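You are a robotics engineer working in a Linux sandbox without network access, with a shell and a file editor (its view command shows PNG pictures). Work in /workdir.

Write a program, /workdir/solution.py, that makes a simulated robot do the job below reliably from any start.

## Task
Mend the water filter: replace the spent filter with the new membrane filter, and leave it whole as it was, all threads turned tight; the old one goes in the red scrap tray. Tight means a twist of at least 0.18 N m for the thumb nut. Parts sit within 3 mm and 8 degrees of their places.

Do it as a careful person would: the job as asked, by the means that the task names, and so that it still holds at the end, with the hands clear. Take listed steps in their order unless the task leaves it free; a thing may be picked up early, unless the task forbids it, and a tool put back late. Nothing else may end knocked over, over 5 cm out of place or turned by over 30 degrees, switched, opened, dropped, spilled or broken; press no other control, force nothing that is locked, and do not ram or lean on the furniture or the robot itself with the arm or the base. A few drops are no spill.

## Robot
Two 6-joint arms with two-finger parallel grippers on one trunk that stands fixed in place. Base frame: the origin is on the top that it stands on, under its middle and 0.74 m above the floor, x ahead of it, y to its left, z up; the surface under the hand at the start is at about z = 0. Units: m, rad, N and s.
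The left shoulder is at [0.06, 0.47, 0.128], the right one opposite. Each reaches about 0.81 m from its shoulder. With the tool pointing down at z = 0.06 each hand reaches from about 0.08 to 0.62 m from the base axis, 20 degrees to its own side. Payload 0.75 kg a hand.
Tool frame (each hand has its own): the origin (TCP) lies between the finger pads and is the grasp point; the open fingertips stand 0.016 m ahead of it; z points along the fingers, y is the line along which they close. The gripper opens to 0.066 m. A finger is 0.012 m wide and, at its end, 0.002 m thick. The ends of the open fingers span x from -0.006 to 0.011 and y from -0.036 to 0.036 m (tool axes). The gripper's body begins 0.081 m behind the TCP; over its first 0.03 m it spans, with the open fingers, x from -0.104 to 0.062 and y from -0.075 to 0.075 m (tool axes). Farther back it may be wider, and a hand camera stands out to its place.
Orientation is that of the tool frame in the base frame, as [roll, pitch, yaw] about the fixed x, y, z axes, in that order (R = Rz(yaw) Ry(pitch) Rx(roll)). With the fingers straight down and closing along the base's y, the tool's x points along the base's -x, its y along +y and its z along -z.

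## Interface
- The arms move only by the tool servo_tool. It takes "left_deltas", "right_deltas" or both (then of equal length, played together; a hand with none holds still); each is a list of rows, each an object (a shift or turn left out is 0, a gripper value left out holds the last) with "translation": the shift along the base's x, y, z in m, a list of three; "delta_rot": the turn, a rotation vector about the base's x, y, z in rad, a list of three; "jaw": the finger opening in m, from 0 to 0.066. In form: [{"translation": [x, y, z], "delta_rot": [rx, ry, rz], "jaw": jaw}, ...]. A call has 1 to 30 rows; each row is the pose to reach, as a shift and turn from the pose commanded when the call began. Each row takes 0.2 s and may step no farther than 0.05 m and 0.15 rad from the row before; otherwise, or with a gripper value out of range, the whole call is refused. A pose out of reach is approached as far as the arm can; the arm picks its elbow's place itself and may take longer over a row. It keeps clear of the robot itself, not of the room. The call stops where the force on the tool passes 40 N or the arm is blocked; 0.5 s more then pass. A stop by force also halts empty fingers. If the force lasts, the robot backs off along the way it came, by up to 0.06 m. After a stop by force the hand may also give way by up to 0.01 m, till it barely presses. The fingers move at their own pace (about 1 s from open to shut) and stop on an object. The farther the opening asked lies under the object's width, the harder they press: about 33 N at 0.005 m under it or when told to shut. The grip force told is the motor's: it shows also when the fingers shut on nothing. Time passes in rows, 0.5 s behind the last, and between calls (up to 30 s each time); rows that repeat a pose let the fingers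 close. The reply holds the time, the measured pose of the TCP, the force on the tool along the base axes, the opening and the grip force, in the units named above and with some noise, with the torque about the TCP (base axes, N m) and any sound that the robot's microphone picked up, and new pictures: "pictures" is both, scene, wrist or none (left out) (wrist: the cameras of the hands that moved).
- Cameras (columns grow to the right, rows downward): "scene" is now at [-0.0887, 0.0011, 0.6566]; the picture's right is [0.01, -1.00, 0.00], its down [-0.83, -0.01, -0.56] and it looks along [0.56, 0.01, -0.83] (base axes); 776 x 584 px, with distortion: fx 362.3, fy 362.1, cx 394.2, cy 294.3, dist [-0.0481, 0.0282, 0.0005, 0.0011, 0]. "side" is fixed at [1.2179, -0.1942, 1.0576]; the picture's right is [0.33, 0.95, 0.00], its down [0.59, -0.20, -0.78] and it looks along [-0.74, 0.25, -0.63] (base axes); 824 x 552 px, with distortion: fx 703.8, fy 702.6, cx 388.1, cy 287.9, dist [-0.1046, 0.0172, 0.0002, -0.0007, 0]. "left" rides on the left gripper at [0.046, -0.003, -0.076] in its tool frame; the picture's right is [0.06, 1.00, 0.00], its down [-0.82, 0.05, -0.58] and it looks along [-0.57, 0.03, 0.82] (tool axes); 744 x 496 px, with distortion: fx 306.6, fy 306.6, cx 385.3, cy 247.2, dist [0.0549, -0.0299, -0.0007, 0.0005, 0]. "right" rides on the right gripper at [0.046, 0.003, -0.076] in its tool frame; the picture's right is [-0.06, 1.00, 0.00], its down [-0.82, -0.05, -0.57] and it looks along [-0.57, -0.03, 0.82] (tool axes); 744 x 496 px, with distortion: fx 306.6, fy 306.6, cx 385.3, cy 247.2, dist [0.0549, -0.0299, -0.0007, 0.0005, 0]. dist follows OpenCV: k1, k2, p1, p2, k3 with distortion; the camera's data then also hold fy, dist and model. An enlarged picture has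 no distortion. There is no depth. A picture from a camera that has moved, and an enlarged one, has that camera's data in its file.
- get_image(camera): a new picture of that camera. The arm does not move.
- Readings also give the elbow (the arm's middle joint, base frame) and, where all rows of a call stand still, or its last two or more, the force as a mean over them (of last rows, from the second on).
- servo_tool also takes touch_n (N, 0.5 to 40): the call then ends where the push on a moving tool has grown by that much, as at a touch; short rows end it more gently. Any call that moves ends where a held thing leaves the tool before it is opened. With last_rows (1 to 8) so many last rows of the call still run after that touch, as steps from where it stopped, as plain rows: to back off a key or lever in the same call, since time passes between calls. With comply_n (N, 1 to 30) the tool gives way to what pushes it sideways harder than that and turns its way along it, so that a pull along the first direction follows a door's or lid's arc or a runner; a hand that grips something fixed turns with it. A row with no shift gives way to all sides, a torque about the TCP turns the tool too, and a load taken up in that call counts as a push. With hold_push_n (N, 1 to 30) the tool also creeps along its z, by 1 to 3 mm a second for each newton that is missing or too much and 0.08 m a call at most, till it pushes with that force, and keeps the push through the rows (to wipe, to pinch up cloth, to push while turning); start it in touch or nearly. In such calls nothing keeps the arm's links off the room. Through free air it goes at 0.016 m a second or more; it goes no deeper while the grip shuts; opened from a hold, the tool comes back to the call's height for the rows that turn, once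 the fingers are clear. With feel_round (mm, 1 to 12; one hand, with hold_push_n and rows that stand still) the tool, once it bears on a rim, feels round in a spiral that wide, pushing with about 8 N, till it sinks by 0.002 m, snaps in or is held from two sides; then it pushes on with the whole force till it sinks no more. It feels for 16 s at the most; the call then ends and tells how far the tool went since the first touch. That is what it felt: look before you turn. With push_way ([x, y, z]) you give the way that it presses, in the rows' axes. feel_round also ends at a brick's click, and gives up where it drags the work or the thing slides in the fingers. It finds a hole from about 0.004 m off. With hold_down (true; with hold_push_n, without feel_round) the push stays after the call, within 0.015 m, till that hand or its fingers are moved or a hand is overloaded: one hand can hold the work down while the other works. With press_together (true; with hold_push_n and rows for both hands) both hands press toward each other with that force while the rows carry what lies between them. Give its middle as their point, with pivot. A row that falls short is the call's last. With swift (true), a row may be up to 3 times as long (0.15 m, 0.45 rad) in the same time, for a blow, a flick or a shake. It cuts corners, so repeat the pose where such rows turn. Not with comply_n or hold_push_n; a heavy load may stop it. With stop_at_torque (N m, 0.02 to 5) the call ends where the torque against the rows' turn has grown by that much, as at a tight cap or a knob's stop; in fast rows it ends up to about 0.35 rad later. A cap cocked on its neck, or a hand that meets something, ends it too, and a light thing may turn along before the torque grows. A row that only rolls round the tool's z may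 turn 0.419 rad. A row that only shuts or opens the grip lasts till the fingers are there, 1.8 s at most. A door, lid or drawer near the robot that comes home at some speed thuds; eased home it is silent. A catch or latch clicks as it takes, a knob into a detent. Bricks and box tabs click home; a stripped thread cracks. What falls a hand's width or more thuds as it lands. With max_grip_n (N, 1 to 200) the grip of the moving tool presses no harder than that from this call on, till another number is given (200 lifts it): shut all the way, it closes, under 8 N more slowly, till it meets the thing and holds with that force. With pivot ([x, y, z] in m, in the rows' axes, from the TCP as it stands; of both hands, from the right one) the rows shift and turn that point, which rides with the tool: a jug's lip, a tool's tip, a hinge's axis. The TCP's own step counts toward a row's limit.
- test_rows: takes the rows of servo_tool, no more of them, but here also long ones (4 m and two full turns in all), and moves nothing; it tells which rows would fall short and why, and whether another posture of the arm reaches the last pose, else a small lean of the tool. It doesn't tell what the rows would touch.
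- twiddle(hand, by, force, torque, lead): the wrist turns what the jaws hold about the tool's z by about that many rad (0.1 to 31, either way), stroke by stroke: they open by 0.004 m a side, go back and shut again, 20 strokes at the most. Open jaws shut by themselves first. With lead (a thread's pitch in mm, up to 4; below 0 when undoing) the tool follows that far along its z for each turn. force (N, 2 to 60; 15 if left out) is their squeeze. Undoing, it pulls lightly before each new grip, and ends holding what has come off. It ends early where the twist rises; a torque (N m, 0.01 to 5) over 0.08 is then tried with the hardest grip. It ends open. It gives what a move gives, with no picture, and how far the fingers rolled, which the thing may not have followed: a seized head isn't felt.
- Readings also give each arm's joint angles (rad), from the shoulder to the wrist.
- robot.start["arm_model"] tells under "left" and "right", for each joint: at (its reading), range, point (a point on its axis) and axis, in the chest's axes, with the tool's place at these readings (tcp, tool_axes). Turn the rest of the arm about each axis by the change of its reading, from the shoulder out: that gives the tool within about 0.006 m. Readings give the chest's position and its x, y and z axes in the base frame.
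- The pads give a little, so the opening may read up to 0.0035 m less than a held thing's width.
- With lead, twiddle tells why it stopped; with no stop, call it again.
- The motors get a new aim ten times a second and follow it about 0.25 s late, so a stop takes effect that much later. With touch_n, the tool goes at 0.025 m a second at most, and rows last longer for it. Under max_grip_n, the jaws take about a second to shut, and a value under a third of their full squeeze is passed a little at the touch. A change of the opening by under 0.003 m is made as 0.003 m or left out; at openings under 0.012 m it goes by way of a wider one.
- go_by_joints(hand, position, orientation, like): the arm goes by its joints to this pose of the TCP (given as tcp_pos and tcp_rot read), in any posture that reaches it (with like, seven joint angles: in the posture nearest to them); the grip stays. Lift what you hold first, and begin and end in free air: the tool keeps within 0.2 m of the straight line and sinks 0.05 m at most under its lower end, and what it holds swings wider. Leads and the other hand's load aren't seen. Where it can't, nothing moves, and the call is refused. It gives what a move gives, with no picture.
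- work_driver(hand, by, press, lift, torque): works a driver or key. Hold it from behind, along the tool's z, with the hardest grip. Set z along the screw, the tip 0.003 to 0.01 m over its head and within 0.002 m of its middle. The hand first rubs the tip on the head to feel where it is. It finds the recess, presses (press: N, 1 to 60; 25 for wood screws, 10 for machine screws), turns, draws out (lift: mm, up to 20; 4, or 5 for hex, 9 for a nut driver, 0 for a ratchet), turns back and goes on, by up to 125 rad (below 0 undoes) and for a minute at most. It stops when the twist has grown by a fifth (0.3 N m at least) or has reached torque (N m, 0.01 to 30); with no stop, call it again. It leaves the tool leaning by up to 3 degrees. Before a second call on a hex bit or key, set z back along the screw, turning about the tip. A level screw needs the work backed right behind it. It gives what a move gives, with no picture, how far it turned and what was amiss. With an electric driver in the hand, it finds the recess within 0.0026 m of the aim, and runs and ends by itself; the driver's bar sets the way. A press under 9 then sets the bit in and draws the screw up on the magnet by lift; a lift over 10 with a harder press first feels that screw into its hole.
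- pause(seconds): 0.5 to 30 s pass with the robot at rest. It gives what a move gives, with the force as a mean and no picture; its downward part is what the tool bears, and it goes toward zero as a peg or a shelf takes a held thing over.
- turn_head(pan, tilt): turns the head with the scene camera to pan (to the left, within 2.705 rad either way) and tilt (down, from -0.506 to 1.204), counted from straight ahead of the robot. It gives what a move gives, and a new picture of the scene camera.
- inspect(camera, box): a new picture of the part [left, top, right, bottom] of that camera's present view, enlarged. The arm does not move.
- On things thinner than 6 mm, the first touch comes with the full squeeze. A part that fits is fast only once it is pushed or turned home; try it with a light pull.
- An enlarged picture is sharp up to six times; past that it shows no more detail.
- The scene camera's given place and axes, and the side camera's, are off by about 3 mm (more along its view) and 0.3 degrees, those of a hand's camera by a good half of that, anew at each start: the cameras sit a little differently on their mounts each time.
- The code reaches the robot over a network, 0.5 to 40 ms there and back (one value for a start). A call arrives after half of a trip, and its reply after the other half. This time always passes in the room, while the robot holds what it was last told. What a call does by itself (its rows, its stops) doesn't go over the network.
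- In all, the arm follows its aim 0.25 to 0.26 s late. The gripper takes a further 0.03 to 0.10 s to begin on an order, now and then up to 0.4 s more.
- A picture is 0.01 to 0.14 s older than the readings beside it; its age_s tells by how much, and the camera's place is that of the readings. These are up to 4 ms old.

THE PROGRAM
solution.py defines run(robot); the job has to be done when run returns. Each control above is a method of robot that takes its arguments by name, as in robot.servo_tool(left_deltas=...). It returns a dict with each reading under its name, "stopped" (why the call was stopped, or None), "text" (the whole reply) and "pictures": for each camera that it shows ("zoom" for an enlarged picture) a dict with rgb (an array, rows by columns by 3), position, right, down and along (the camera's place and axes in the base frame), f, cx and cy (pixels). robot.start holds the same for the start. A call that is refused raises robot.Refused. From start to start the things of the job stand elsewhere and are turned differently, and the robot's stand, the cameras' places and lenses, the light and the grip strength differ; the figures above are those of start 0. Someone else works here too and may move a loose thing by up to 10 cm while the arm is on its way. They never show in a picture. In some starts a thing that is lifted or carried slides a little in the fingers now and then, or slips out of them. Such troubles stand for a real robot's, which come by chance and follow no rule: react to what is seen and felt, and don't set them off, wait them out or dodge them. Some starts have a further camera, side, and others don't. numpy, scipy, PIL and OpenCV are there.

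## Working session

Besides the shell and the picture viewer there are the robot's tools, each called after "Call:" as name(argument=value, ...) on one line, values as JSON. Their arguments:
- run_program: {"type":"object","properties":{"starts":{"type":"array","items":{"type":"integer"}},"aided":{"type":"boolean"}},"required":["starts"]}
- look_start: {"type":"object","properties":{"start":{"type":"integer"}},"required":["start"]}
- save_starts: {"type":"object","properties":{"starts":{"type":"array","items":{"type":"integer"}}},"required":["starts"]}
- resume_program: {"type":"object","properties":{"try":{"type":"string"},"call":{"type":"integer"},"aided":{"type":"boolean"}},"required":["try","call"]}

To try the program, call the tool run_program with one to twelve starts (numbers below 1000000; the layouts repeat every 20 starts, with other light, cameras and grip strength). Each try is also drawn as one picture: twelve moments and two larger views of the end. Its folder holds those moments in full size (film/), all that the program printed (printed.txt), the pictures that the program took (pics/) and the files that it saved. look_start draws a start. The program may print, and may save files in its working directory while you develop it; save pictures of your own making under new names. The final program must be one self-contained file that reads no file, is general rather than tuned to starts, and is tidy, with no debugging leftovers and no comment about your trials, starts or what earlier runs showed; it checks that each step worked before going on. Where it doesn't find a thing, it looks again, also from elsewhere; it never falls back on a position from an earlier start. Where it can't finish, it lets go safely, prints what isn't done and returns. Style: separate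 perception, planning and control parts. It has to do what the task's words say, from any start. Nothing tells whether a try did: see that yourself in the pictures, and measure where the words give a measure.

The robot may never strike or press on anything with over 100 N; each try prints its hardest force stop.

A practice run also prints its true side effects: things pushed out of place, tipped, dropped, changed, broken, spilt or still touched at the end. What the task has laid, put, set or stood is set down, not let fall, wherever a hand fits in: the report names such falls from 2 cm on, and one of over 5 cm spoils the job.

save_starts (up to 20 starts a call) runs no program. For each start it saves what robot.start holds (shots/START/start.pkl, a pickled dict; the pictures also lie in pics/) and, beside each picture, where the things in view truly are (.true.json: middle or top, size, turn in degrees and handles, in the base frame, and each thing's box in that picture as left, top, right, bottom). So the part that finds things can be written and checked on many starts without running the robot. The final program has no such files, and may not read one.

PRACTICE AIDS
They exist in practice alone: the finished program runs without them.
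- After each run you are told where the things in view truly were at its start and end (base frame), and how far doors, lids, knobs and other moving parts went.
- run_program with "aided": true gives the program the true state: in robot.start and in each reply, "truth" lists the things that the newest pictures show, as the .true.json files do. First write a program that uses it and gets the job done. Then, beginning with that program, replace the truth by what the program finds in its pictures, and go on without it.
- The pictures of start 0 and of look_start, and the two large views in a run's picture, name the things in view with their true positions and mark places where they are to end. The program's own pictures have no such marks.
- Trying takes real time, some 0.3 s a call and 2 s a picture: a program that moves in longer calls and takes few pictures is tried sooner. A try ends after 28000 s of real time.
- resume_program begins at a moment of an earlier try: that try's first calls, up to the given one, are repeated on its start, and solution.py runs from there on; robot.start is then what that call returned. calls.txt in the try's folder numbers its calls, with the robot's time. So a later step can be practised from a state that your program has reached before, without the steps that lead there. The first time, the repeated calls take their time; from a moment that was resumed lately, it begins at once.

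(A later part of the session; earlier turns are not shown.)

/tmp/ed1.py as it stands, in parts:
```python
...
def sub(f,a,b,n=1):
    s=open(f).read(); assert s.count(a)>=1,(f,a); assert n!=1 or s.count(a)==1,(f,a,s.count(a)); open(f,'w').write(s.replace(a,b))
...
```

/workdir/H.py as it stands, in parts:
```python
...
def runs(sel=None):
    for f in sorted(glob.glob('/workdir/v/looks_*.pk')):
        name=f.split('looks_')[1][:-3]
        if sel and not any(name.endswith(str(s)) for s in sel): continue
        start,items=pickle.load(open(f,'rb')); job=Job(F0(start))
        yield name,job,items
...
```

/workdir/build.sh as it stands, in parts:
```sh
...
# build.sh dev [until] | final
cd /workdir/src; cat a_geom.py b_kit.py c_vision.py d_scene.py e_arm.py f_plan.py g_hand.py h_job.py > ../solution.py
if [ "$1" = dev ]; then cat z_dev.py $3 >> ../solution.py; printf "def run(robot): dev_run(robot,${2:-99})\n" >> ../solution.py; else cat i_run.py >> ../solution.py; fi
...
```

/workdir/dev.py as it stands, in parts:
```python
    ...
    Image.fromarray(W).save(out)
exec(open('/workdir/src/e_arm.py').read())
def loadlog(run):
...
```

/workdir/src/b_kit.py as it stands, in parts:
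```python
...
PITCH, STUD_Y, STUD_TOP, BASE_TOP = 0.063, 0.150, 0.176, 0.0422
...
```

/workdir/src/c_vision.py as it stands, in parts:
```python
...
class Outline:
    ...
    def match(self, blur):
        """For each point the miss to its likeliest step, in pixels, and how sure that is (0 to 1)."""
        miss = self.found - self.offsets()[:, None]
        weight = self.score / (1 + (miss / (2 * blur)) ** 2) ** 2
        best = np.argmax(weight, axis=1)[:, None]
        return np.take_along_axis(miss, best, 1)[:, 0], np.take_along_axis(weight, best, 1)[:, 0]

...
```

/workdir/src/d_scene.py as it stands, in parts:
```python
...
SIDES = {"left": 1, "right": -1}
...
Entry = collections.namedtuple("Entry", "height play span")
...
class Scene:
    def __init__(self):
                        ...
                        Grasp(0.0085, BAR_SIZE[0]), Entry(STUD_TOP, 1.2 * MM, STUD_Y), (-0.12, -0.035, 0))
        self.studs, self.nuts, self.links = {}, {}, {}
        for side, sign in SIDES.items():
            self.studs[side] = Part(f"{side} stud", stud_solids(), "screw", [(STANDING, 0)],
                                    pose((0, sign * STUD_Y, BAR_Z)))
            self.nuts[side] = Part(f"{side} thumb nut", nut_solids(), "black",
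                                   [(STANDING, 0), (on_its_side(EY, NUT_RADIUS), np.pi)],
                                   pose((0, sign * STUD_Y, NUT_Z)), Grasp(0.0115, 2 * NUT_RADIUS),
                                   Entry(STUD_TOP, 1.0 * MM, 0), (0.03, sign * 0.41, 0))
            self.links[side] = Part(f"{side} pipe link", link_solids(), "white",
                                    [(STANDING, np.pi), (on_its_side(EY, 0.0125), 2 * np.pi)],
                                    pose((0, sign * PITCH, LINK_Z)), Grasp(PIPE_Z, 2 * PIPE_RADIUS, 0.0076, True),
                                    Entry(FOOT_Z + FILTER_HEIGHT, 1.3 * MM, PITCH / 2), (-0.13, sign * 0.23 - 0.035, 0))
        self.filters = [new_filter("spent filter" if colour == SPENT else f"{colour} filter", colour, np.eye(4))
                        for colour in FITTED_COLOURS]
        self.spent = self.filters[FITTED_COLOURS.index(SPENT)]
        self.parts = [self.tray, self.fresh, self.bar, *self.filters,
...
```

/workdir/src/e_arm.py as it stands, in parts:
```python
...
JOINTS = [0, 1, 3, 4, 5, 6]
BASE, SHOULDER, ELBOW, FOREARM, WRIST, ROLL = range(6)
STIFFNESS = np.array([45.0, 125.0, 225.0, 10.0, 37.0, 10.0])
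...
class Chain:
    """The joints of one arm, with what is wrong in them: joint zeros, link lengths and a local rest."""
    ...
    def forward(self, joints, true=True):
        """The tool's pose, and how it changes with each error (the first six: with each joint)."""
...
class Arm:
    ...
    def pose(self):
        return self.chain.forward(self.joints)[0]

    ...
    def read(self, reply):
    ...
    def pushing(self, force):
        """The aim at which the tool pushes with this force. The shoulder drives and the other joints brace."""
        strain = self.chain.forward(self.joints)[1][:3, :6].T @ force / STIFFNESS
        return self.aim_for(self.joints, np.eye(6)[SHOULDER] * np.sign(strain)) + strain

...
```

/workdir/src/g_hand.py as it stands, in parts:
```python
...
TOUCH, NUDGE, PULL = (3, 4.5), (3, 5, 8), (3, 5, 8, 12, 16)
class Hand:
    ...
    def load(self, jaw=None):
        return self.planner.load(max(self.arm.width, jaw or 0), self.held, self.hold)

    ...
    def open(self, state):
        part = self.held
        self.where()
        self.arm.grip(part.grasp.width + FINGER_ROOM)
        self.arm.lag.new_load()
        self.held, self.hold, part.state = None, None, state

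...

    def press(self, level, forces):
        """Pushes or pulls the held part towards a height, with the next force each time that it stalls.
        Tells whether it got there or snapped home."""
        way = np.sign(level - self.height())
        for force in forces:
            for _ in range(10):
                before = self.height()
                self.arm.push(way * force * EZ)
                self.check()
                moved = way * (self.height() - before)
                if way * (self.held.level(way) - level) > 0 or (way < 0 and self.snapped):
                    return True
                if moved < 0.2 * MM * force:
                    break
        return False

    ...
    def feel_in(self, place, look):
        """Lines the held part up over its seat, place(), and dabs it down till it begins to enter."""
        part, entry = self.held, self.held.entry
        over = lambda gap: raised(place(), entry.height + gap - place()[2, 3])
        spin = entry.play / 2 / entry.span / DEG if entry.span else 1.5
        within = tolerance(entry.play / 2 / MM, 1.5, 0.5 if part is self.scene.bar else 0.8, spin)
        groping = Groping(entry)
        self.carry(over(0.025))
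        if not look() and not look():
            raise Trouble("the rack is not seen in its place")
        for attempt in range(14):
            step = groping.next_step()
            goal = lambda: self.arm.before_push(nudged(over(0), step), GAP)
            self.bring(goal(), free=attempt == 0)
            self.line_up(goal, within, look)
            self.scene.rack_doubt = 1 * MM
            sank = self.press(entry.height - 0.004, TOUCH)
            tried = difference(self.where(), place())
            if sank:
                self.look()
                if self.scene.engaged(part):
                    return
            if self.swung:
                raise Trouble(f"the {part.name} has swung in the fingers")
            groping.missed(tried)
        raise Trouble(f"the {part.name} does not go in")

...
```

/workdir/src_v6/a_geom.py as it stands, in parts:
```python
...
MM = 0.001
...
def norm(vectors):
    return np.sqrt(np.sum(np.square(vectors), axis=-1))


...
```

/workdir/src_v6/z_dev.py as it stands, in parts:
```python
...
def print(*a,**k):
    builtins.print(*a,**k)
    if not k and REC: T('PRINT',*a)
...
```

```bash
cd /workdir && export OMP_NUM_THREADS=1 && cat > pd1.py <<'E'
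exec(open('/workdir/relook.py').read().split("if __name__")[0])
import re
rows=[]; misses=collections.Counter(); runs=collections.Counter()
for f in sorted(glob.glob('runs/01[24]_*/trace.txt')):
    run=f.split('/')[1]; L={}
    with open(f'runs/{run}/log.pkl','rb') as fh:
        while True:
            try: l=pickle.load(fh); l[4].pop('pictures',None); L[l[0]]=l
            except EOFError: break
    st=L[0][4]; prev=''; step=0; m0=collections.Counter()
    for l in open(f):
        if '=====' in l: step=int(l.split('=====')[1].split()[0])
        if 'MISSED' in l: m0[step]+=1
        m=re.match(r'#(\d+) t\d+ (.) push (\S+) moved \[([^\]]*)\]',l)
        if m and float(m.group(3))==-3 and step in (7,8,9,11,13,14):
            n=int(m.group(1)); side={'l':'left','r':'right'}[m.group(2)]; d=np.array(m.group(4).split(),float)
            if n-1 in L:
                k=n-1
                while side+'_joint angles' not in L[k][4]: k-=1
                q0=np.array(L[k][4][side+'_joint angles'])[JOINTS]; q1=np.array(L[n][4][side+'_joint angles'])[JOINTS]
                ch=Chain(st['arm_model'][side],pose(st['chest position']),SIDES[side]); J=ch.forward(q0)[1][:,:6]
                rows.append((run,step,' push ' not in prev,d,J,q1-q0))
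        prev=l
    for s in m0: misses[s]+=m0[s]; runs[s]+=1
pickle.dump(rows,open('v/pushes.pkl','wb')); print(misses,runs)
E
python3 pd1.py; cat > pd2.py <<'E'
import pickle,numpy as np
np.set_printoptions(precision=2,suppress=True,linewidth=200)
R=[r for r in pickle.load(open('v/pushes.pkl','rb')) if r[2] and r[3][2]<-2.3]
K=np.array([45.0,125,225,10,37,10]); F=np.array([2.5,18.5,5.5,1.5,3.3,3.0])*1e-3
for step in (7,8,9,11,13,14):
    S=[r for r in R if r[1]==step]; print('step',step,len(S),'strain',np.mean([r[4][2]*-3/K for r in S],0)*1e3,'dq',np.mean([r[5] for r in S],0)*1e3,'sd',np.std([r[5] for r in S],0)*1e3)
    for name,k in (('shoulder',None),('f=1',1),('f=.5',.5),('f=0',0)):
        res=[]
        for r in S:
            J=r[4]; s=J[2]*-3/K
            dq=np.zeros(6) if k is None else np.sign(s)*np.maximum(abs(s)-k*F,0)
            dq[1]=s[1]; a=J[:3]@dq; res.append((r[3]-a*r[3][2]/a[2])[:2]*4/-r[3][2])
        res=np.array(res); print('   ',name,'mean',res.mean(0),'rms',np.sqrt((res**2).mean(0)),'max',abs(res).max(0))
E
python3 pd2.py
```

```text
Counter({11: 31, 8: 6, 9: 3}) Counter({8: 5, 11: 4, 9: 3})
step 7 35 strain [ 0.   11.97  3.99  0.52  0.06 -0.  ] dq [-0.   10.03  2.71  0.83 -1.51  0.06] sd [0.99 5.6  5.19 1.25 4.1  0.67]
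    shoulder mean [-0.21 -0.1 ] rms [0.38 0.33] max [0.78 0.78]
    f=1 mean [-0.2 -0.1] rms [0.43 0.36] max [1.01 0.78]
    f=.5 mean [-0.1   0.03] rms [0.41 0.36] max [1.12 0.92]
    f=0 mean [0.08 0.28] rms [0.42 0.46] max [1.29 1.15]
step 8 44 strain [ 0.   12.59  4.3  -3.74  2.19 -0.  ] dq [-0.07  8.93  2.93 -1.25 -0.7   0.11] sd [0.89 4.98 3.53 2.11 3.43 1.58]
    shoulder mean [-0.06 -0.49] rms [0.32 0.66] max [1.22 1.88]
    f=1 mean [-0.32 -0.32] rms [0.49 0.58] max [1.45 1.64]
    f=.5 mean [-0.22 -0.09] rms [0.44 0.46] max [1.45 1.32]
    f=0 mean [-0.04  0.26] rms [0.38 0.51] max [1.35 1.31]
step 9 39 strain [ 0.    9.69  3.99  0.42  0.01 -0.  ] dq [-0.26 10.15  1.46  0.1  -0.62 -0.15] sd [0.84 3.41 2.23 1.35 2.38 0.95]
    shoulder mean [-0.15 -0.24] rms [0.35 0.51] max [0.77 1.73]
    f=1 mean [-0.11 -0.25] rms [0.45 0.56] max [1.01 1.73]
    f=.5 mean [ 0.1  -0.01] rms [0.48 0.51] max [1.16 1.39]
    f=0 mean [0.43 0.4 ] rms [0.64 0.66] max [1.48 1.5 ]
step 11 68 strain [0.   9.86 4.04 4.7  0.3  0.  ] dq [-0.37  7.97  1.03  1.72 -0.37 -0.24] sd [0.8  2.13 1.79 2.98 1.87 0.89]
    shoulder mean [-0.35  0.13] rms [0.76 0.57] max [2.48 1.22]
    f=1 mean [0.25 0.47] rms [0.61 0.72] max [1.83 2.02]
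    f=.5 mean [0.44 0.23] rms [0.7  0.62] max [1.92 1.67]
    f=0 mean [ 0.7  -0.23] rms [0.88 0.67] max [2.02 1.57]
step 13 21 strain [ 0.   11.71  4.03  0.78  0.34 -0.  ] dq [ 0.   11.33  3.24  0.05 -2.   -0.19] sd [0.82 4.99 3.9  1.46 3.12 1.26]
    shoulder mean [-0.12  0.18] rms [0.18 0.31] max [0.47 0.98]
    f=1 mean [-0.06  0.21] rms [0.25 0.34] max [0.57 0.78]
    f=.5 mean [0.05 0.06] rms [0.26 0.27] max [0.69 0.6 ]
    f=0 mean [ 0.23 -0.24] rms [0.35 0.38] max [0.84 0.77]
step 14 20 strain [ 0.   11.36  4.05 -0.27  0.36 -0.  ] dq [ 0.25 11.6   2.15 -0.4  -1.65 -0.45] sd [0.83 3.93 3.54 2.56 3.55 1.6 ]
    shoulder mean [-0.05 -0.09] rms [0.21 0.37] max [0.44 1.14]
    f=1 mean [-0.08 -0.03] rms [0.35 0.29] max [0.78 0.95]
    f=.5 mean [0.07 0.12] rms [0.36 0.31] max [0.72 0.75]
    f=0 mean [0.29 0.41] rms [0.47 0.49] max [0.96 0.87]
```

```bash
cd /workdir/src && cat > /tmp/e.py <<'E'
exec(open('/tmp/ed1.py').read())
sub('g_hand.py','''    def press(self, level, forces):
        """Pushes or pulls the held part towards a height, with the next force each time that it stalls.
        Tells whether it got there or snapped home."""''','''    def press(self, level, forces, stall=0.2 * MM):
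        """Pushes or pulls the held part towards a height, with the next force each time that it moves by
        less than 'stall' for each newton. Tells whether it got there or snapped home."""''')
sub('g_hand.py',"if moved < 0.2 * MM * force:","if moved < stall * force:")
sub('g_hand.py',"sank = self.press(entry.height - 0.004, TOUCH)","sank = self.press(entry.height - 0.004, TOUCH, stall=0.05 * MM)")
sub('d_scene.py',"Entry(STUD_TOP, 1.0 * MM, 0)","Entry(STUD_TOP, 1.3 * MM, 0)")
sub('e_arm.py','''        """The aim at which the tool pushes with this force. The shoulder drives and the other joints brace."""
        strain = self.chain.forward(self.joints)[1][:3, :6].T @ force / STIFFNESS
''','''        """The aim at which the tool pushes with this force. The shoulder drives and the other joints brace;
        the soft forearm does not for a light force, since in free air it would swing the tool aside."""
        strain = self.chain.forward(self.joints)[1][:3, :6].T @ force / STIFFNESS
        strain[FOREARM] *= norm(force) > 3.5
''')
E
python3 /tmp/e.py; cd ..; grep -H "label" runs/01[124]_*/trace.txt | sed 's/runs.//; s/.trace.txt//' | grep -v "filter:-" | cut -c1-130; awk '/===== 7/,/===== 8/' runs/014_start51/trace.txt | grep "look\|label" | cut -c1-220
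```

```text
011_start40:#298 t414    label +-0 new filter err[-1.0 0.3 -0.5] z9.0 tilt 0.0/0 yaw -0.8/0
011_start40:#317 t441    label +-0 new filter err[-1.0 -0.2 -0.5] z9.0 tilt 0.0/0 yaw -0.2/0
011_start41:#313 t427    label +-0 new filter err[0.8 0.3 -0.5] z9.0 tilt 0.0/0 yaw 0.3/0
011_start42:#315 t426    label +-0 new filter err[1.3 0.2 -0.5] z9.0 tilt 0.0/0 yaw 0.4/0
011_start43:#320 t452    label +-0 new filter err[0.3 0.2 -0.5] z9.0 tilt 0.0/0 yaw -1.0/0
011_start44:#13 t8    label +-0 new filter err[1.0 0.1 -0.5] z9.0 tilt 0.0/0 yaw 0.0/0
011_start45:#17 t19    label +-0 new filter err[0.1 -0.4 -0.5] z9.0 tilt 0.0/0 yaw -0.3/0
011_start45:#310 t428    label +-0 new filter err[0.0 0.2 -0.5] z9.0 tilt 0.0/0 yaw -0.3/0
011_start46:#307 t424    label +-0 new filter err[-0.8 -0.0 -0.5] z9.0 tilt 0.0/0 yaw -0.9/0
011_start47:#306 t426    label +-0 new filter err[-1.0 0.1 -0.5] z9.0 tilt 0.0/0 yaw -0.3/0
011_start48:#15 t13    label +-2 new filter err[0.3 -0.5 -0.5] z9.0 tilt 0.0/0 yaw 67.2/67
011_start48:#316 t428    label +-0 new filter err[-0.1 0.3 -0.5] z9.0 tilt 0.0/0 yaw 67.2/67
011_start49:#311 t431    label +-0 new filter err[-0.9 0.2 -0.5] z9.0 tilt 0.0/0 yaw -0.1/0
011_start50:#313 t425    label +-0 new filter err[-0.4 0.1 -0.5] z9.0 tilt 0.0/0 yaw 0.4/0
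011_start57:#303 t409    label +-2 new filter err[1.4 -0.5 -0.5] z9.0 tilt 0.0/0 yaw 128.4/128
012_start52:#290 t455    label +-0 new filter err[0.3 0.2 -0.5] z9.0 tilt 0.0/0 yaw 0.3/0
012_start53:#287 t446    label +-0 new filter err[-0.3 0.2 -0.5] z9.0 tilt 0.0/0 yaw -0.1/0
012_start54:#291 t443    label +-0 new filter err[0.0 0.2 -0.5] z9.0 tilt 0.0/0 yaw 0.5/0
012_start55:#294 t457    label +-0 new filter err[0.0 0.1 -0.5] z9.0 tilt 0.0/0 yaw -0.3/0
012_start56:#295 t445    label +-0 new filter err[-1.0 -0.5 -0.5] z9.0 tilt 0.0/0 yaw 66.0/66
012_start56:#315 t478    label +-0 new filter err[-0.3 -0.8 -0.5] z9.0 tilt 0.0/0 yaw 65.3/65
012_start58:#287 t440    label +-0 new filter err[-0.1 0.2 -0.5] z9.0 tilt 0.0/0 yaw -0.3/0
012_start59:#299 t460    label +-0 new filter err[-0.1 -0.0 -0.5] z9.0 tilt 0.0/0 yaw -119.6/241
012_start60:#285 t446    label +-0 new filter err[0.1 0.1 -0.5] z9.0 tilt 0.0/0 yaw 0.1/0
012_start64:#17 t24    label +-0 new filter err[-0.7 0.4 -0.5] z9.0 tilt 0.0/0 yaw 0.3/0
012_start64:#316 t482    label +-0 new filter err[-0.9 0.1 -0.5] z9.0 tilt 0.0/0 yaw 0.3/0
012_start67:#304 t468    label +-0 new filter err[0.0 0.1 -0.5] z9.0 tilt 0.0/0 yaw 0.3/0
012_start68:#294 t443    label +-0 new filter err[-0.9 -0.3 -0.5] z9.0 tilt 0.0/0 yaw 66.9/67
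012_start77:#303 t450    label +-2 new filter err[0.2 -0.5 -0.5] z9.0 tilt 0.0/0 yaw 128.7/128
014_start51:#301 t455    label +-0 new filter err[1.2 -0.2 -0.5] z9.0 tilt 0.0/0 yaw 73.8/72
014_start61:#286 t432    label +-0 new filter err[0.0 0.1 -0.5] z9.0 tilt 0.0/0 yaw -0.4/0
014_start62:#299 t453    label +-0 new filter err[-0.5 0.2 -0.5] z9.0 tilt 0.0/0 yaw 0.5/0
014_start63:#286 t438    label +-0 new filter err[-0.8 0.2 -0.5] z9.0 tilt 0.0/0 yaw -0.0/0
014_start65:#303 t453    label +-0 new filter err[-0.8 0.1 -0.5] z9.0 tilt 0.0/0 yaw -0.2/0
014_start66:#332 t484    label +-0 new filter err[0.9 0.2 -0.5] z9.0 tilt 0.0/0 yaw -0.8/0
014_start70:#279 t430    label +-0 new filter err[0.6 0.2 -0.5] z9.0 tilt 0.0/0 yaw -0.9/0
014_start73:#301 t450    label +-0 new filter err[-1.5 0.1 -0.5] z9.0 tilt 0.0/0 yaw -0.9/0
014_start74:#281 t429    label +-0 new filter err[-0.1 0.2 -0.5] z9.0 tilt 0.0/0 yaw -0.9/0
014_start76:#285 t441    label +-0 new filter err[-1.0 -0.5 -0.5] z9.0 tilt 0.0/0 yaw 66.3/66
014_start97:#285 t448    label +-0 new filter err[2.3 -0.2 -0.5] z9.0 tilt 0.0/0 yaw 128.6/128
#301 t455 r look True 0.88/763 corr [0.2 0.0 0.4][0.1 -0.0 -0.1] | new filter err[1.2 -0.2 -0.5] z9.0 tilt 0.0/0 yaw 73.8/72 0.89/87;
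#301 t455    label +-0 new filter err[1.2 -0.2 -0.5] z9.0 tilt 0.0/0 yaw 73.8/72
#303 t459 r look True 0.90/644 corr [0.2 -0.3 0.4][0.0 -0.1 0.1] | new filter err[1.1 -0.3 -0.5] z9.0 tilt 0.0/0 yaw 73.8/72 1.00/129;
#305 t461 r look True 0.90/748 corr [-0.2 -0.1 0.0][-0.0 -0.0 -0.1] | new filter err[0.9 -0.2 -0.5] z9.0 tilt 0.0/0 yaw 73.8/72 0.98/138;
#311 t467 r look True 0.87/467 corr [-0.1 0.1 0.1][0.0 -0.1 0.0] | new filter err[0.8 -0.2 0.3] z51.8 tilt 0.1/0 yaw 73.5/72 0.94/98; hold [0.1 -0.1 -0.0][0.0 -0.0 0.0]
#314 t476 r look True 0.79/650 corr [-0.0 0.4 -0.3][-0.2 0.0 -0.0] | new filter err[-0.2 1.0 0.3] z62.8 tilt 0.8/1 yaw 0.0/-6 0.88/91; hold [0.2 -0.1 0.2][0.0 0.0 0.0]
#316 t477 r look True 0.76/569 corr [0.3 0.1 -0.3][-0.0 -0.1 -0.0] | new filter err[0.3 0.7 -0.2] z44.3 tilt 0.2/0 yaw 0.3/-6 0.82/85; hold [-0.0 -0.2 0.3][0.1 -0.0 0.0]
#321 t481 r look True 0.82/694 corr [0.1 0.1 -0.1][-0.0 0.1 -0.1] | new filter err[-0.5 0.6 0.6] z32.2 tilt 1.5/1 yaw 0.1/-6 0.91/78; hold [0.7 -0.0 0.5][-0.0 0.3 0.0]
#327 t487 r look True 0.77/509 corr [0.3 0.0 -0.2][-0.0 0.0 0.0] | new filter err[0.3 0.6 -0.3] z23.2 tilt 0.2/0 yaw -0.3/-7 0.81/82; hold [-0.3 0.8 0.4][-0.4 -0.2 -0.0]
#331 t490 r look True 0.83/815 corr [-0.4 0.2 0.0][-0.0 -0.0 0.1] | new filter err[-0.1 0.2 -0.5] z23.0 tilt 0.2/0 yaw -0.2/-7 0.86/102;
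```

```bash
cd /workdir && for f in runs/01[124]_*/trace.txt; do echo -n "${f:5:11} "; awk '/===== 7/,/===== 8/' $f | grep "look.*new filter.*yaw" | sed 's/.*new filter err.* z\([0-9.]*\) tilt.*yaw \([^ ]*\) .*/\1:\2/' | tail -n 7 | tr '\n' ' '; echo; done; awk '/===== 7/,/===== 8/' runs/014_start51/trace.txt | sed -n 6,18p | cut -c1-150; grep -n "^31[0-4]\b\|^ *31[0-4]" runs/014_start51/calls.txt | cut -c1-200
```

```text
011_start40 9.0:-0.2/0 51.9:-0.0/1 62.1:0.2/1 45.0:0.3/1 32.2:0.2/1 22.9:0.2/1 23.0:0.1/1 
011_start41 9.0:0.3/0 52.2:0.6/0 63.1:-0.4/-1 44.8:-0.2/-1 37.0:-0.6/-1 23.1:-0.7/-1 23.0:-0.6/-1 
011_start42 9.0:0.4/0 52.1:0.5/0 62.3:1.0/1 44.7:0.8/0 38.1:0.8/0 23.1:0.7/0 23.0:0.7/0 
011_start43 51.3:-1.1/0 60.3:0.3/1 43.1:-0.1/1 46.0:-0.1/1 32.4:-0.2/1 23.1:-0.1/1 23.0:-0.1/1 
011_start44 
011_start45 9.0:-0.3/0 51.6:-0.2/0 62.1:0.4/1 44.5:0.4/1 33.5:0.4/1 22.9:0.4/1 23.0:0.4/1 
011_start46 9.0:-0.9/0 52.7:-0.8/0 61.7:-0.0/1 45.2:-0.1/1 37.5:-0.0/1 23.3:-0.2/1 23.0:-0.2/1 
011_start47 9.0:-0.3/0 51.1:-0.2/0 61.3:0.5/1 43.9:0.8/1 34.6:0.8/1 23.1:0.6/1 23.0:0.6/1 
011_start48 9.0:67.2/67 51.8:67.0/67 61.3:-0.2/0 42.6:-0.0/0 35.3:-0.0/0 23.5:0.2/0 23.0:0.1/0 
011_start49 9.0:-0.1/0 51.0:0.2/0 63.1:-0.1/0 43.0:-0.4/0 33.7:-0.1/0 23.0:-0.5/0 23.0:-0.5/0 
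011_start50 9.0:0.4/0 51.9:0.4/0 62.1:0.3/0 42.3:0.1/0 34.9:0.2/0 23.2:-0.0/0 23.0:0.0/0 
011_start57 9.0:128.4/128 51.2:128.3/127 62.3:-0.3/-1 43.6:-0.2/-1 35.5:-0.2/-1 23.0:-0.3/-1 23.0:-0.3/-1 
012_start52 9.0:0.3/0 51.6:0.3/0 64.7:-0.2/0 42.5:-0.3/-1 29.1:-0.4/-1 22.9:-0.4/-1 23.0:-0.4/-1 
012_start53 9.0:-0.1/0 52.4:-0.0/0 61.0:-0.3/2 42.3:-0.4/2 33.9:-0.3/2 23.0:-0.3/2 23.0:-0.3/2 
012_start54 9.0:0.5/0 51.9:0.7/0 64.0:-0.2/-1 44.7:-0.0/0 33.4:-0.4/-1 23.0:-0.5/-1 23.0:-0.5/-1 
012_start55 9.0:-0.3/0 52.4:-0.2/0 66.2:0.7/1 41.1:0.6/1 35.2:0.4/1 23.1:0.4/1 23.0:0.4/1 
012_start56 9.0:65.3/65 50.6:65.1/65 64.2:-0.7/-1 39.4:-0.8/-1 34.1:-0.4/0 22.8:-0.7/-1 23.0:-0.7/-1 
012_start58 9.0:-0.3/0 51.0:-0.2/0 61.6:0.3/1 44.2:0.2/1 36.9:-0.2/0 23.0:-0.6/0 23.0:-0.6/0 
012_start59 9.0:-119.6/241 51.7:-119.6/241 61.6:-0.7/0 43.7:-0.3/0 35.9:-0.1/1 23.2:0.0/1 23.0:0.1/1 
012_start60 9.0:0.1/0 51.9:0.2/0 63.4:0.7/1 41.6:0.6/0 37.3:0.4/0 23.4:0.5/1 23.0:0.6/1 
012_start64 9.0:0.3/0 50.6:0.4/0 63.2:-0.2/-1 43.5:-0.4/-1 35.9:-0.4/-1 23.0:-0.3/-1 23.0:-0.3/-1 
012_start67 9.0:0.3/0 52.0:0.3/0 65.7:0.4/0 39.9:0.0/0 38.2:0.1/0 23.2:0.0/0 23.0:0.0/0 
012_start68 9.0:66.9/67 51.6:67.0/67 63.5:0.5/1 42.6:0.4/1 35.4:0.6/1 23.0:0.6/1 23.0:0.6/1 
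012_start77 9.0:128.7/128 50.2:128.6/127 61.9:-0.0/-6 40.2:0.1/-6 34.0:0.1/-6 22.9:0.3/-6 23.0:0.3/-7 
014_start51 9.0:73.8/72 51.8:73.5/72 62.8:0.0/-6 44.3:0.3/-6 32.2:0.1/-6 23.2:-0.3/-7 23.0:-0.2/-7 
014_start61 9.0:-0.4/0 52.0:-0.3/0 63.5:0.2/1 45.6:0.2/1 36.5:0.2/1 23.2:0.1/1 23.0:0.2/1 
014_start62 9.0:0.5/0 51.6:0.4/0 62.7:0.4/0 44.5:0.1/0 36.7:0.2/0 23.2:-0.2/-1 23.0:-0.2/-1 
014_start63 9.0:-0.0/0 51.8:-0.0/0 62.1:-0.6/-1 44.1:-0.7/-1 31.2:-0.6/-1 22.9:-0.6/-1 23.0:-0.6/0 
014_start65 9.0:-0.2/0 51.8:-0.3/0 61.9:0.2/0 45.5:-0.1/0 33.8:-0.1/0 23.2:-0.1/0 23.0:-0.1/0 
014_start66 9.0:-0.8/0 51.6:-0.6/0 62.4:1.2/2 42.1:1.2/2 33.6:0.8/2 22.8:0.7/2 23.0:0.7/2 
014_start69 
014_start70 9.0:-0.9/0 51.0:-1.0/0 62.2:0.4/1 42.3:0.1/1 36.1:0.1/1 23.0:0.0/1 23.0:0.0/1 
014_start73 9.0:-0.9/0 52.5:-0.9/0 64.4:-0.9/0 42.4:-0.8/0 37.5:-0.8/0 23.1:-0.7/0 23.0:-0.7/0 
014_start74 9.0:-0.9/0 51.1:-0.9/0 62.1:0.1/1 44.1:-0.1/1 33.8:0.0/1 23.1:-0.2/1 23.0:-0.2/1 
014_start76 9.0:66.3/66 51.1:66.4/66 64.9:-0.5/-1 42.0:-0.3/-1 30.9:-0.4/-1 23.0:-0.3/-1 23.0:-0.2/-1 
014_start97 9.0:128.6/128 51.9:128.5/127 64.5:0.3/-1 41.4:0.4/-1 38.2:0.4/-1 23.6:0.5/-1 23.0:0.5/-1 
#302 t459 r go [35.0 -213.8 201.2] miss [-0.7 0.5 -0.2][-0.2 0.1 -0.2] q [ 0.78 -0.04  1.71  0.06  1.47 -0.46] lean 0
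#303 t459 r look True 0.90/644 corr [0.2 -0.3 0.4][0.0 -0.1 0.1] | new filter err[1.1 -0.3 -0.5] z9.0 tilt 0.0/0 yaw 73.8/72 1.00/129;
#304 t461 r move [34.2 -213.9 177.5] miss [-0.1 0.7 0.5][-0.0 -0.0 -0.0]
#305 t461 r look True 0.90/748 corr [-0.2 -0.1 0.0][-0.0 -0.0 -0.1] | new filter err[0.9 -0.2 -0.5] z9.0 tilt 0.0/0 yaw 73.8/72 0.98/138;
#305 t461 r settle [-0.1 0.9 0.5][0.0 -0.0 0.1] -> [-0.1 0.9 0.5][0.0 -0.0 0.1]
#306 t462 r move [33.4 -212.4 155.3] miss [-0.1 -0.8 0.7][0.1 0.0 -0.1]
#307 t463 r settle [-0.1 -0.8 0.7][0.1 0.0 -0.1] -> [0.3 0.0 0.4][0.3 -0.1 -0.0]
#309 t465 r grip (0,) moved [-0.0 0.1 0.1][-0.0 -0.1 0.0] w 0.0151
#310 t467 r move [33.3 -213.1 198.3] miss [-0.4 0.0 2.4][0.1 -0.2 0.3]
#311 t467 r look True 0.87/467 corr [-0.1 0.1 0.1][0.0 -0.1 0.0] | new filter err[0.8 -0.2 0.3] z51.8 tilt 0.1/0 yaw 73.5/72 0.94/98; hold [0.1 -0.1 -
#313 t476 r go [1.9 -31.2 210.0] miss [0.9 -0.2 3.8][0.5 -0.3 0.0] q [1.09 0.45 0.99 0.07 1.71 1.14] lean 1
#314 t476 r look True 0.79/650 corr [-0.0 0.4 -0.3][-0.2 0.0 -0.0] | new filter err[-0.2 1.0 0.3] z62.8 tilt 0.8/1 yaw 0.0/-6 0.88/91; hold [0.2 -0.1 
#315 t477 r move [1.7 -31.2 191.6] miss [0.6 -0.6 1.6][0.2 -0.3 -0.1]
310:310 467.0 s servo_tool
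311:311 467.0 s get_image
312:312 472.0 s servo_tool
313:313 475.5 s servo_tool
314:314 475.5 s get_image
```

```bash
cd /workdir && export OMP_NUM_THREADS=1 && awk '/===== 14/,0' runs/014_start65/trace.txt | cut -c1-190 | head -40; python3 - <<'E'
import subprocess,re
t=open('/workdir/runs/014_start65/trace.txt').read().split('===== 14')[1]
print(re.findall(r'#(\d+) t\d+ r look',t))
E
```

```text
#807 t1110 ===== 14 push the right pipe link on
#808 t1116 l go [-80.8 377.5 301.1] miss [-0.0 -0.3 -1.1][0.3 0.2 -0.2] q [ 0.52 -0.52  1.81  0.01  1.8   0.54] lean 0
#809 t1121 r go [-131.2 -258.9 81.4] miss [-0.4 -0.6 -0.4][-0.2 -0.0 0.5] q [ 1.03 -0.26  2.36  0.02  1.01 -0.51] lean 0
#810 t1121 r look True 0.60/268 corr [-0.7 1.1 0.3][0.0 -0.0 0.1] | right pipe link err[-73.7 15.3 4.0] z9.0 tilt 0.0/90 yaw 0.3/-2 0.00/0;
#811 t1121 r look True 0.61/267 corr [-0.1 -0.0 -0.1][-0.0 -0.0 0.0] | right pipe link err[-73.7 15.4 4.0] z9.0 tilt 0.0/90 yaw 0.3/-2 0.00/0;
#811 t1121 PRINT While trying to push the right pipe link on: the right pipe link is not seen in its place.
#812 t1123 r move [-132.1 -256.7 126.1] miss [0.1 -1.0 0.5][-0.1 0.0 0.1]
#813 t1128 r go [-81.6 -363.0 300.5] miss [0.8 0.2 -0.5][-0.2 0.5 -0.2] q [ 0.52 -0.5   1.8   0.01  1.8   0.56] lean 1
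#816 t1128    find True loose right pipe link:-
#816 t1128    recovered
#817 t1140 r go [-20.6 -276.9 69.0] miss [-0.7 -0.6 1.2][-0.1 -0.1 0.2] q [ 0.45  0.21  1.95  0.34  1.38 -1.14] lean 30
#818 t1140 r look True 0.94/494 corr [0.3 -1.0 -0.1][0.1 0.2 0.1] | right pipe link err[-0.1 -0.4 -0.5] z21.5 tilt 90.0/90 yaw -2.0/-2 0.95/182;
#819 t1142 r move [-31.0 -279.7 50.8] miss [0.1 1.1 1.2][0.2 0.2 0.2]
#820 t1142 r look True 0.93/462 corr [0.2 0.0 -0.3][0.0 -0.0 0.0] | right pipe link err[-0.0 -0.5 -0.5] z21.5 tilt 90.0/90 yaw -1.9/-2 0.96/202;
#820 t1142 r settle [-0.1 1.1 1.6][0.1 0.2 0.3] -> [-0.1 1.1 1.6][0.1 0.2 0.3]
#821 t1144      !! servo_tool stopped in row 5 (right hand): the force on the tool passed its limit at 43 N (the readings are from after the stop); the commanded pose is now the measured one
#821 t1144 PRINT While trying to push the right pipe link on: the right arm was stopped in row 5 (right hand): the force on the tool passed its limit at 43 N (the readings are from after the
#823 t1146 r move [-12.2 -280.2 82.6] miss [-0.1 -0.4 3.0][0.2 -0.6 -0.1]
#825 t1152 r go [-80.3 -363.7 301.0] miss [-0.1 -0.6 -1.0][-0.0 0.1 -0.1] q [ 0.53 -0.49  1.79  0.01  1.81  0.56] lean 0
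#826 t1152    recovered
#827 t1157 r go [-20.8 -278.2 70.4] miss [-0.5 0.3 -0.3][0.0 -0.0 0.3] q [ 0.45  0.21  1.95  0.34  1.39 -1.14] lean 30
#828 t1157 r look True 0.93/496 corr [-0.2 -0.9 -0.2][0.1 0.1 0.1] | right pipe link err[-0.1 -0.4 -0.5] z21.5 tilt 90.0/90 yaw -2.0/-2 0.96/182;
#829 t1158 r move [-30.9 -279.7 51.6] miss [-0.1 1.2 0.4][0.2 -0.1 0.1]
#830 t1158 r look True 0.90/452 corr [-0.1 -0.1 -0.0][-0.0 0.1 -0.0] | right pipe link err[-0.1 -0.4 -0.5] z21.5 tilt 90.0/90 yaw -1.9/-2 0.91/188;
#830 t1158 r settle [0.1 1.3 0.4][0.2 -0.1 0.2] -> [0.1 1.3 0.4][0.2 -0.1 0.2]
#831 t1160      !! servo_tool stopped in row 5 (right hand): the force on the tool passed its limit at 45 N (the readings are from after the stop); the commanded pose is now the measured one
#831 t1160 PRINT While trying to push the right pipe link on: the right arm was stopped in row 5 (right hand): the force on the tool passed its limit at 45 N (the readings are from after the
#833 t1162 r move [-12.0 -280.2 83.3] miss [-0.7 -0.8 2.2][0.1 -0.5 -0.2]
#835 t1168 r go [-80.5 -363.4 300.6] miss [0.2 -0.8 -0.6][-0.1 0.2 -0.3] q [ 0.53 -0.5   1.79  0.01  1.81  0.56] lean 0
#836 t1168    recovered
#837 t1173 r go [-21.1 -278.2 69.5] miss [-0.4 0.1 0.6][-0.0 -0.2 0.3] q [ 0.45  0.21  1.95  0.34  1.39 -1.14] lean 31
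#838 t1173 r look True 0.93/493 corr [-0.6 -0.7 -0.0][0.1 0.1 -0.0] | right pipe link err[-0.2 -0.4 -0.5] z21.5 tilt 90.0/90 yaw -2.0/-2 0.96/186;
#839 t1175 r move [-30.7 -278.8 51.8] miss [-0.3 0.3 0.2][0.1 -0.2 0.1]
#840 t1175 r look True 0.92/467 corr [0.0 -0.1 -0.1][0.0 0.0 -0.0] | right pipe link err[-0.2 -0.4 -0.5] z21.5 tilt 90.0/90 yaw -1.9/-2 0.94/201;
#840 t1175 r settle [-0.3 0.4 0.3][0.1 -0.2 0.2] -> [-0.3 0.4 0.3][0.1 -0.2 0.2]
#841 t1177      !! servo_tool stopped in row 5 (right hand): the force on the tool passed its limit at 42 N (the readings are from after the stop); the commanded pose is now the measured one
#841 t1177 PRINT While trying to push the right pipe link on: the right arm was stopped in row 5 (right hand): the force on the tool passed its limit at 42 N (the readings are from after the
#843 t1179 r move [-13.1 -280.6 82.0] miss [0.2 -0.2 3.6][0.2 -0.5 -0.1]
#845 t1185 r go [-80.0 -364.1 300.1] miss [0.1 -0.1 -0.1][-0.0 0.1 -0.3] q [ 0.52 -0.5   1.8   0.01  1.81  0.55] lean 0
#846 t1185    recovered
['810', '811', '818', '820', '828', '830', '838', '840', '848', '850', '858', '860']
```

```bash
cd /workdir && export OMP_NUM_THREADS=1 && python3 relook.py 014_start65 810 818 820 860; cat mc.py; cat mc7.py
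```

```text
810 True [-0.7 1.1 0.3][0.0 -0.0 0.1] [('board', 0.888135593220339, 262), ('blue filter', 1.0, 7)]
818 True [0.3 -1.0 -0.2][0.1 0.2 0.1] [('board', 0.9162303664921466, 175), ('rack', 0.9594594594594594, 71), ('scrap tray', 0.9523809523809523, 20), ('green filter', 0.96, 48), ('right pipe link', 0.9633507853403142, 184)]
820 True [0.2 0.0 -0.3][0.0 -0.0 0.0] [('board', 0.9210526315789473, 175), ('rack', 0.8958333333333334, 43), ('scrap tray', 1.0, 18), ('green filter', 0.8620689655172413, 25), ('right pipe link', 0.966824644549763, 204)]
860 True [-0.2 -0.1 -0.2][-0.0 0.0 0.0] [('board', 0.9076923076923077, 177), ('rack', 0.8431372549019608, 43), ('scrap tray', 1.0, 16), ('green filter', 0.78125, 25), ('right pipe link', 0.9444444444444444, 204)]
"""Monte Carlo of the planner on moved things."""
import sys,pickle,glob,numpy as np
G={'__name__':'sol'}; exec(compile(open('/workdir/solution.py').read(),'solution.py','exec'),G); globals().update({k:v for k,v in G.items() if not k.startswith('__')})
class F0:
    Refused=Exception
    def __init__(s,start): s.start=start
def job_at(number,run,step):
    job=Job(F0(pickle.load(open(f'/workdir/ck/{number}.start','rb'))))
    restore(job,pickle.load(open(f'/workdir/ck/{number}_{run}_{step}.ck','rb'))['state'])
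    for h in job.hands.values(): h.arm.joints=h.arm.chain.posture(h.home)
    return job
def cases(job):
    S=job.scene
    return {7:(S.fresh,'right',0.0,S.seat_of(S.fresh)),8:(S.bar,'right',np.pi/2,S.seat_of(S.bar)),
      9:(S.nuts['right'],'right',0.,job.on_stud('right',THREAD_Z)),11:(S.nuts['left'],'left',0.,job.on_stud('left',THREAD_Z)),
      13:(S.links['left'],'left',-np.pi/2,S.seat_of(S.links['left'])),14:(S.links['right'],'right',np.pi/2,S.seat_of(S.links['right']))}
def reach(h,part,grip):
    goal=drawn_back(part.place@grip,HOVER)
    h.planner.route(goal,h.load(part.grasp.width+FINGER_ROOM))
def plan(job,part,side,heading,place):
    h=job.hands[side]; S=job.scene
    g=h.planner.grip(part,[part.place,place],heading) if part.stands else None
    try:
        if g is not None: reach(h,part,g); return 'direct'
        for h2 in job.hands_near(part.centre):
            g=h2.planner.grip(part,[part.place],h2.planner.outward_heading(part.centre),awkward=True)
            if g is not None:
                reach(h2,part,g); old=part.place; part.state=HELD
                try:
                    part.place=h2.planner.parking(part,g,[S.spent.stand_in(S.tray.place)]+job.bar_room*(part is not S.bar)); part.state=LOOSE
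                    return 'aside' if h.planner.grip(part,[part.place,place],heading) is not None else 'aside-useless'
                finally: part.place=old; part.state=LOOSE
        return 'no grip'
    except Trouble as t: return str(t)[:40]
if __name__=='__main__':
    rng=np.random.default_rng(0); import collections
    for step in map(int,sys.argv[1].split(',')):
        tally=collections.Counter(); bad=[]
        for number in (53,54,64,68):
            job=job_at(number,'012',step); S=job.scene; part,side,heading,place=cases(job)[step]; p0=part.place; n=0
            while n<int(sys.argv[2]):
                a=rng.uniform(0,2*np.pi); d=rng.uniform(.04,.1)
                part.place=upright(p0[:3,3]+d*np.array([np.cos(a),np.sin(a),0]),yaw_of(p0)+rng.uniform(-30,30)*DEG*(rng.random()<.6))
                pts=apply(part.place,part.points); m=S.mat_margin(pts); part.place[2,3]=MAT_TOP*(m.max()>0); pts=apply(part.place,part.points)
                if m.max()>0 and S.mat_margin(part.centre)<0.003: continue
                if min(b.distance(pts+EZ*.002).min() for b in S.bodies([part,S.board])+[S.ring()]+keep_outs(S))<0.004: continue
                n+=1; r=plan(job,part,side,heading,place); tally[r]+=1
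                if r not in('direct','aside'): bad.append((number,r,((part.centre-S.rack.place[:3,3])[:2]*1e3).round().tolist(),round(yaw_of(part.place)/DEG)))
        print(step,part.name,dict(tally)); [print('   ',b) for b in bad[:14]]; sys.stdout.flush()
"""dropped things"""
exec(open('/workdir/mc.py').read().split("if __name__")[0])
import collections,time
rng=np.random.default_rng(0)
for step in map(int,sys.argv[1].split(',')):
    tally=collections.Counter(); bad=[]; t0=time.time()
    for number in (53,54,64,68):
        job=job_at(number,'012',step); S=job.scene; n=0
        part,side,heading,place=cases(job)[step] if step!=6 else (S.spent,'left',-np.pi/3,S.tray.place@pose(EZ*TRAY_FLOOR))
        a,b=(part.centre,place[:3,3]); part.state=LOOSE
        while n<int(sys.argv[2]):
            c=a+rng.random()*(b-a)+rng.normal(size=3)*.05+(-.05*(step in(6,7)),0,0)
            rest=part.rests[1][0] if rng.random()<(.8 if step in(6,7,13,14) else .2) else np.eye(4)
            p=upright((0,0,0),rng.uniform(-np.pi,np.pi))@rest; part.place=shifted(p,(c-apply(p,part.middle))*(1,1,0))
            m=S.mat_margin(apply(part.place,part.points))
            if m.max()>0 and S.mat_margin(part.centre)<0.003: continue
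            part.place=raised(part.place,MAT_TOP*(m.max()>0)); pts=apply(part.place,part.points)
            if min(b_.distance(pts+EZ*.002).min() for b_ in S.bodies([part,S.board])+[S.ring()]+keep_outs(S))<0.001: continue
            n+=1; r=plan(job,part,side,heading,place); tally[r]+=1
            if r not in('direct','aside'): bad.append((number,r,((part.centre-S.rack.place[:3,3])[:2]*1e3).round().tolist(),'stands' if part.stands else part.place[:2,2].round(1).tolist()))
    print(step,part.name,dict(tally),'%.0fs'%(time.time()-t0)); [print('   ',b) for b in bad[:12]]; sys.stdout.flush()
```

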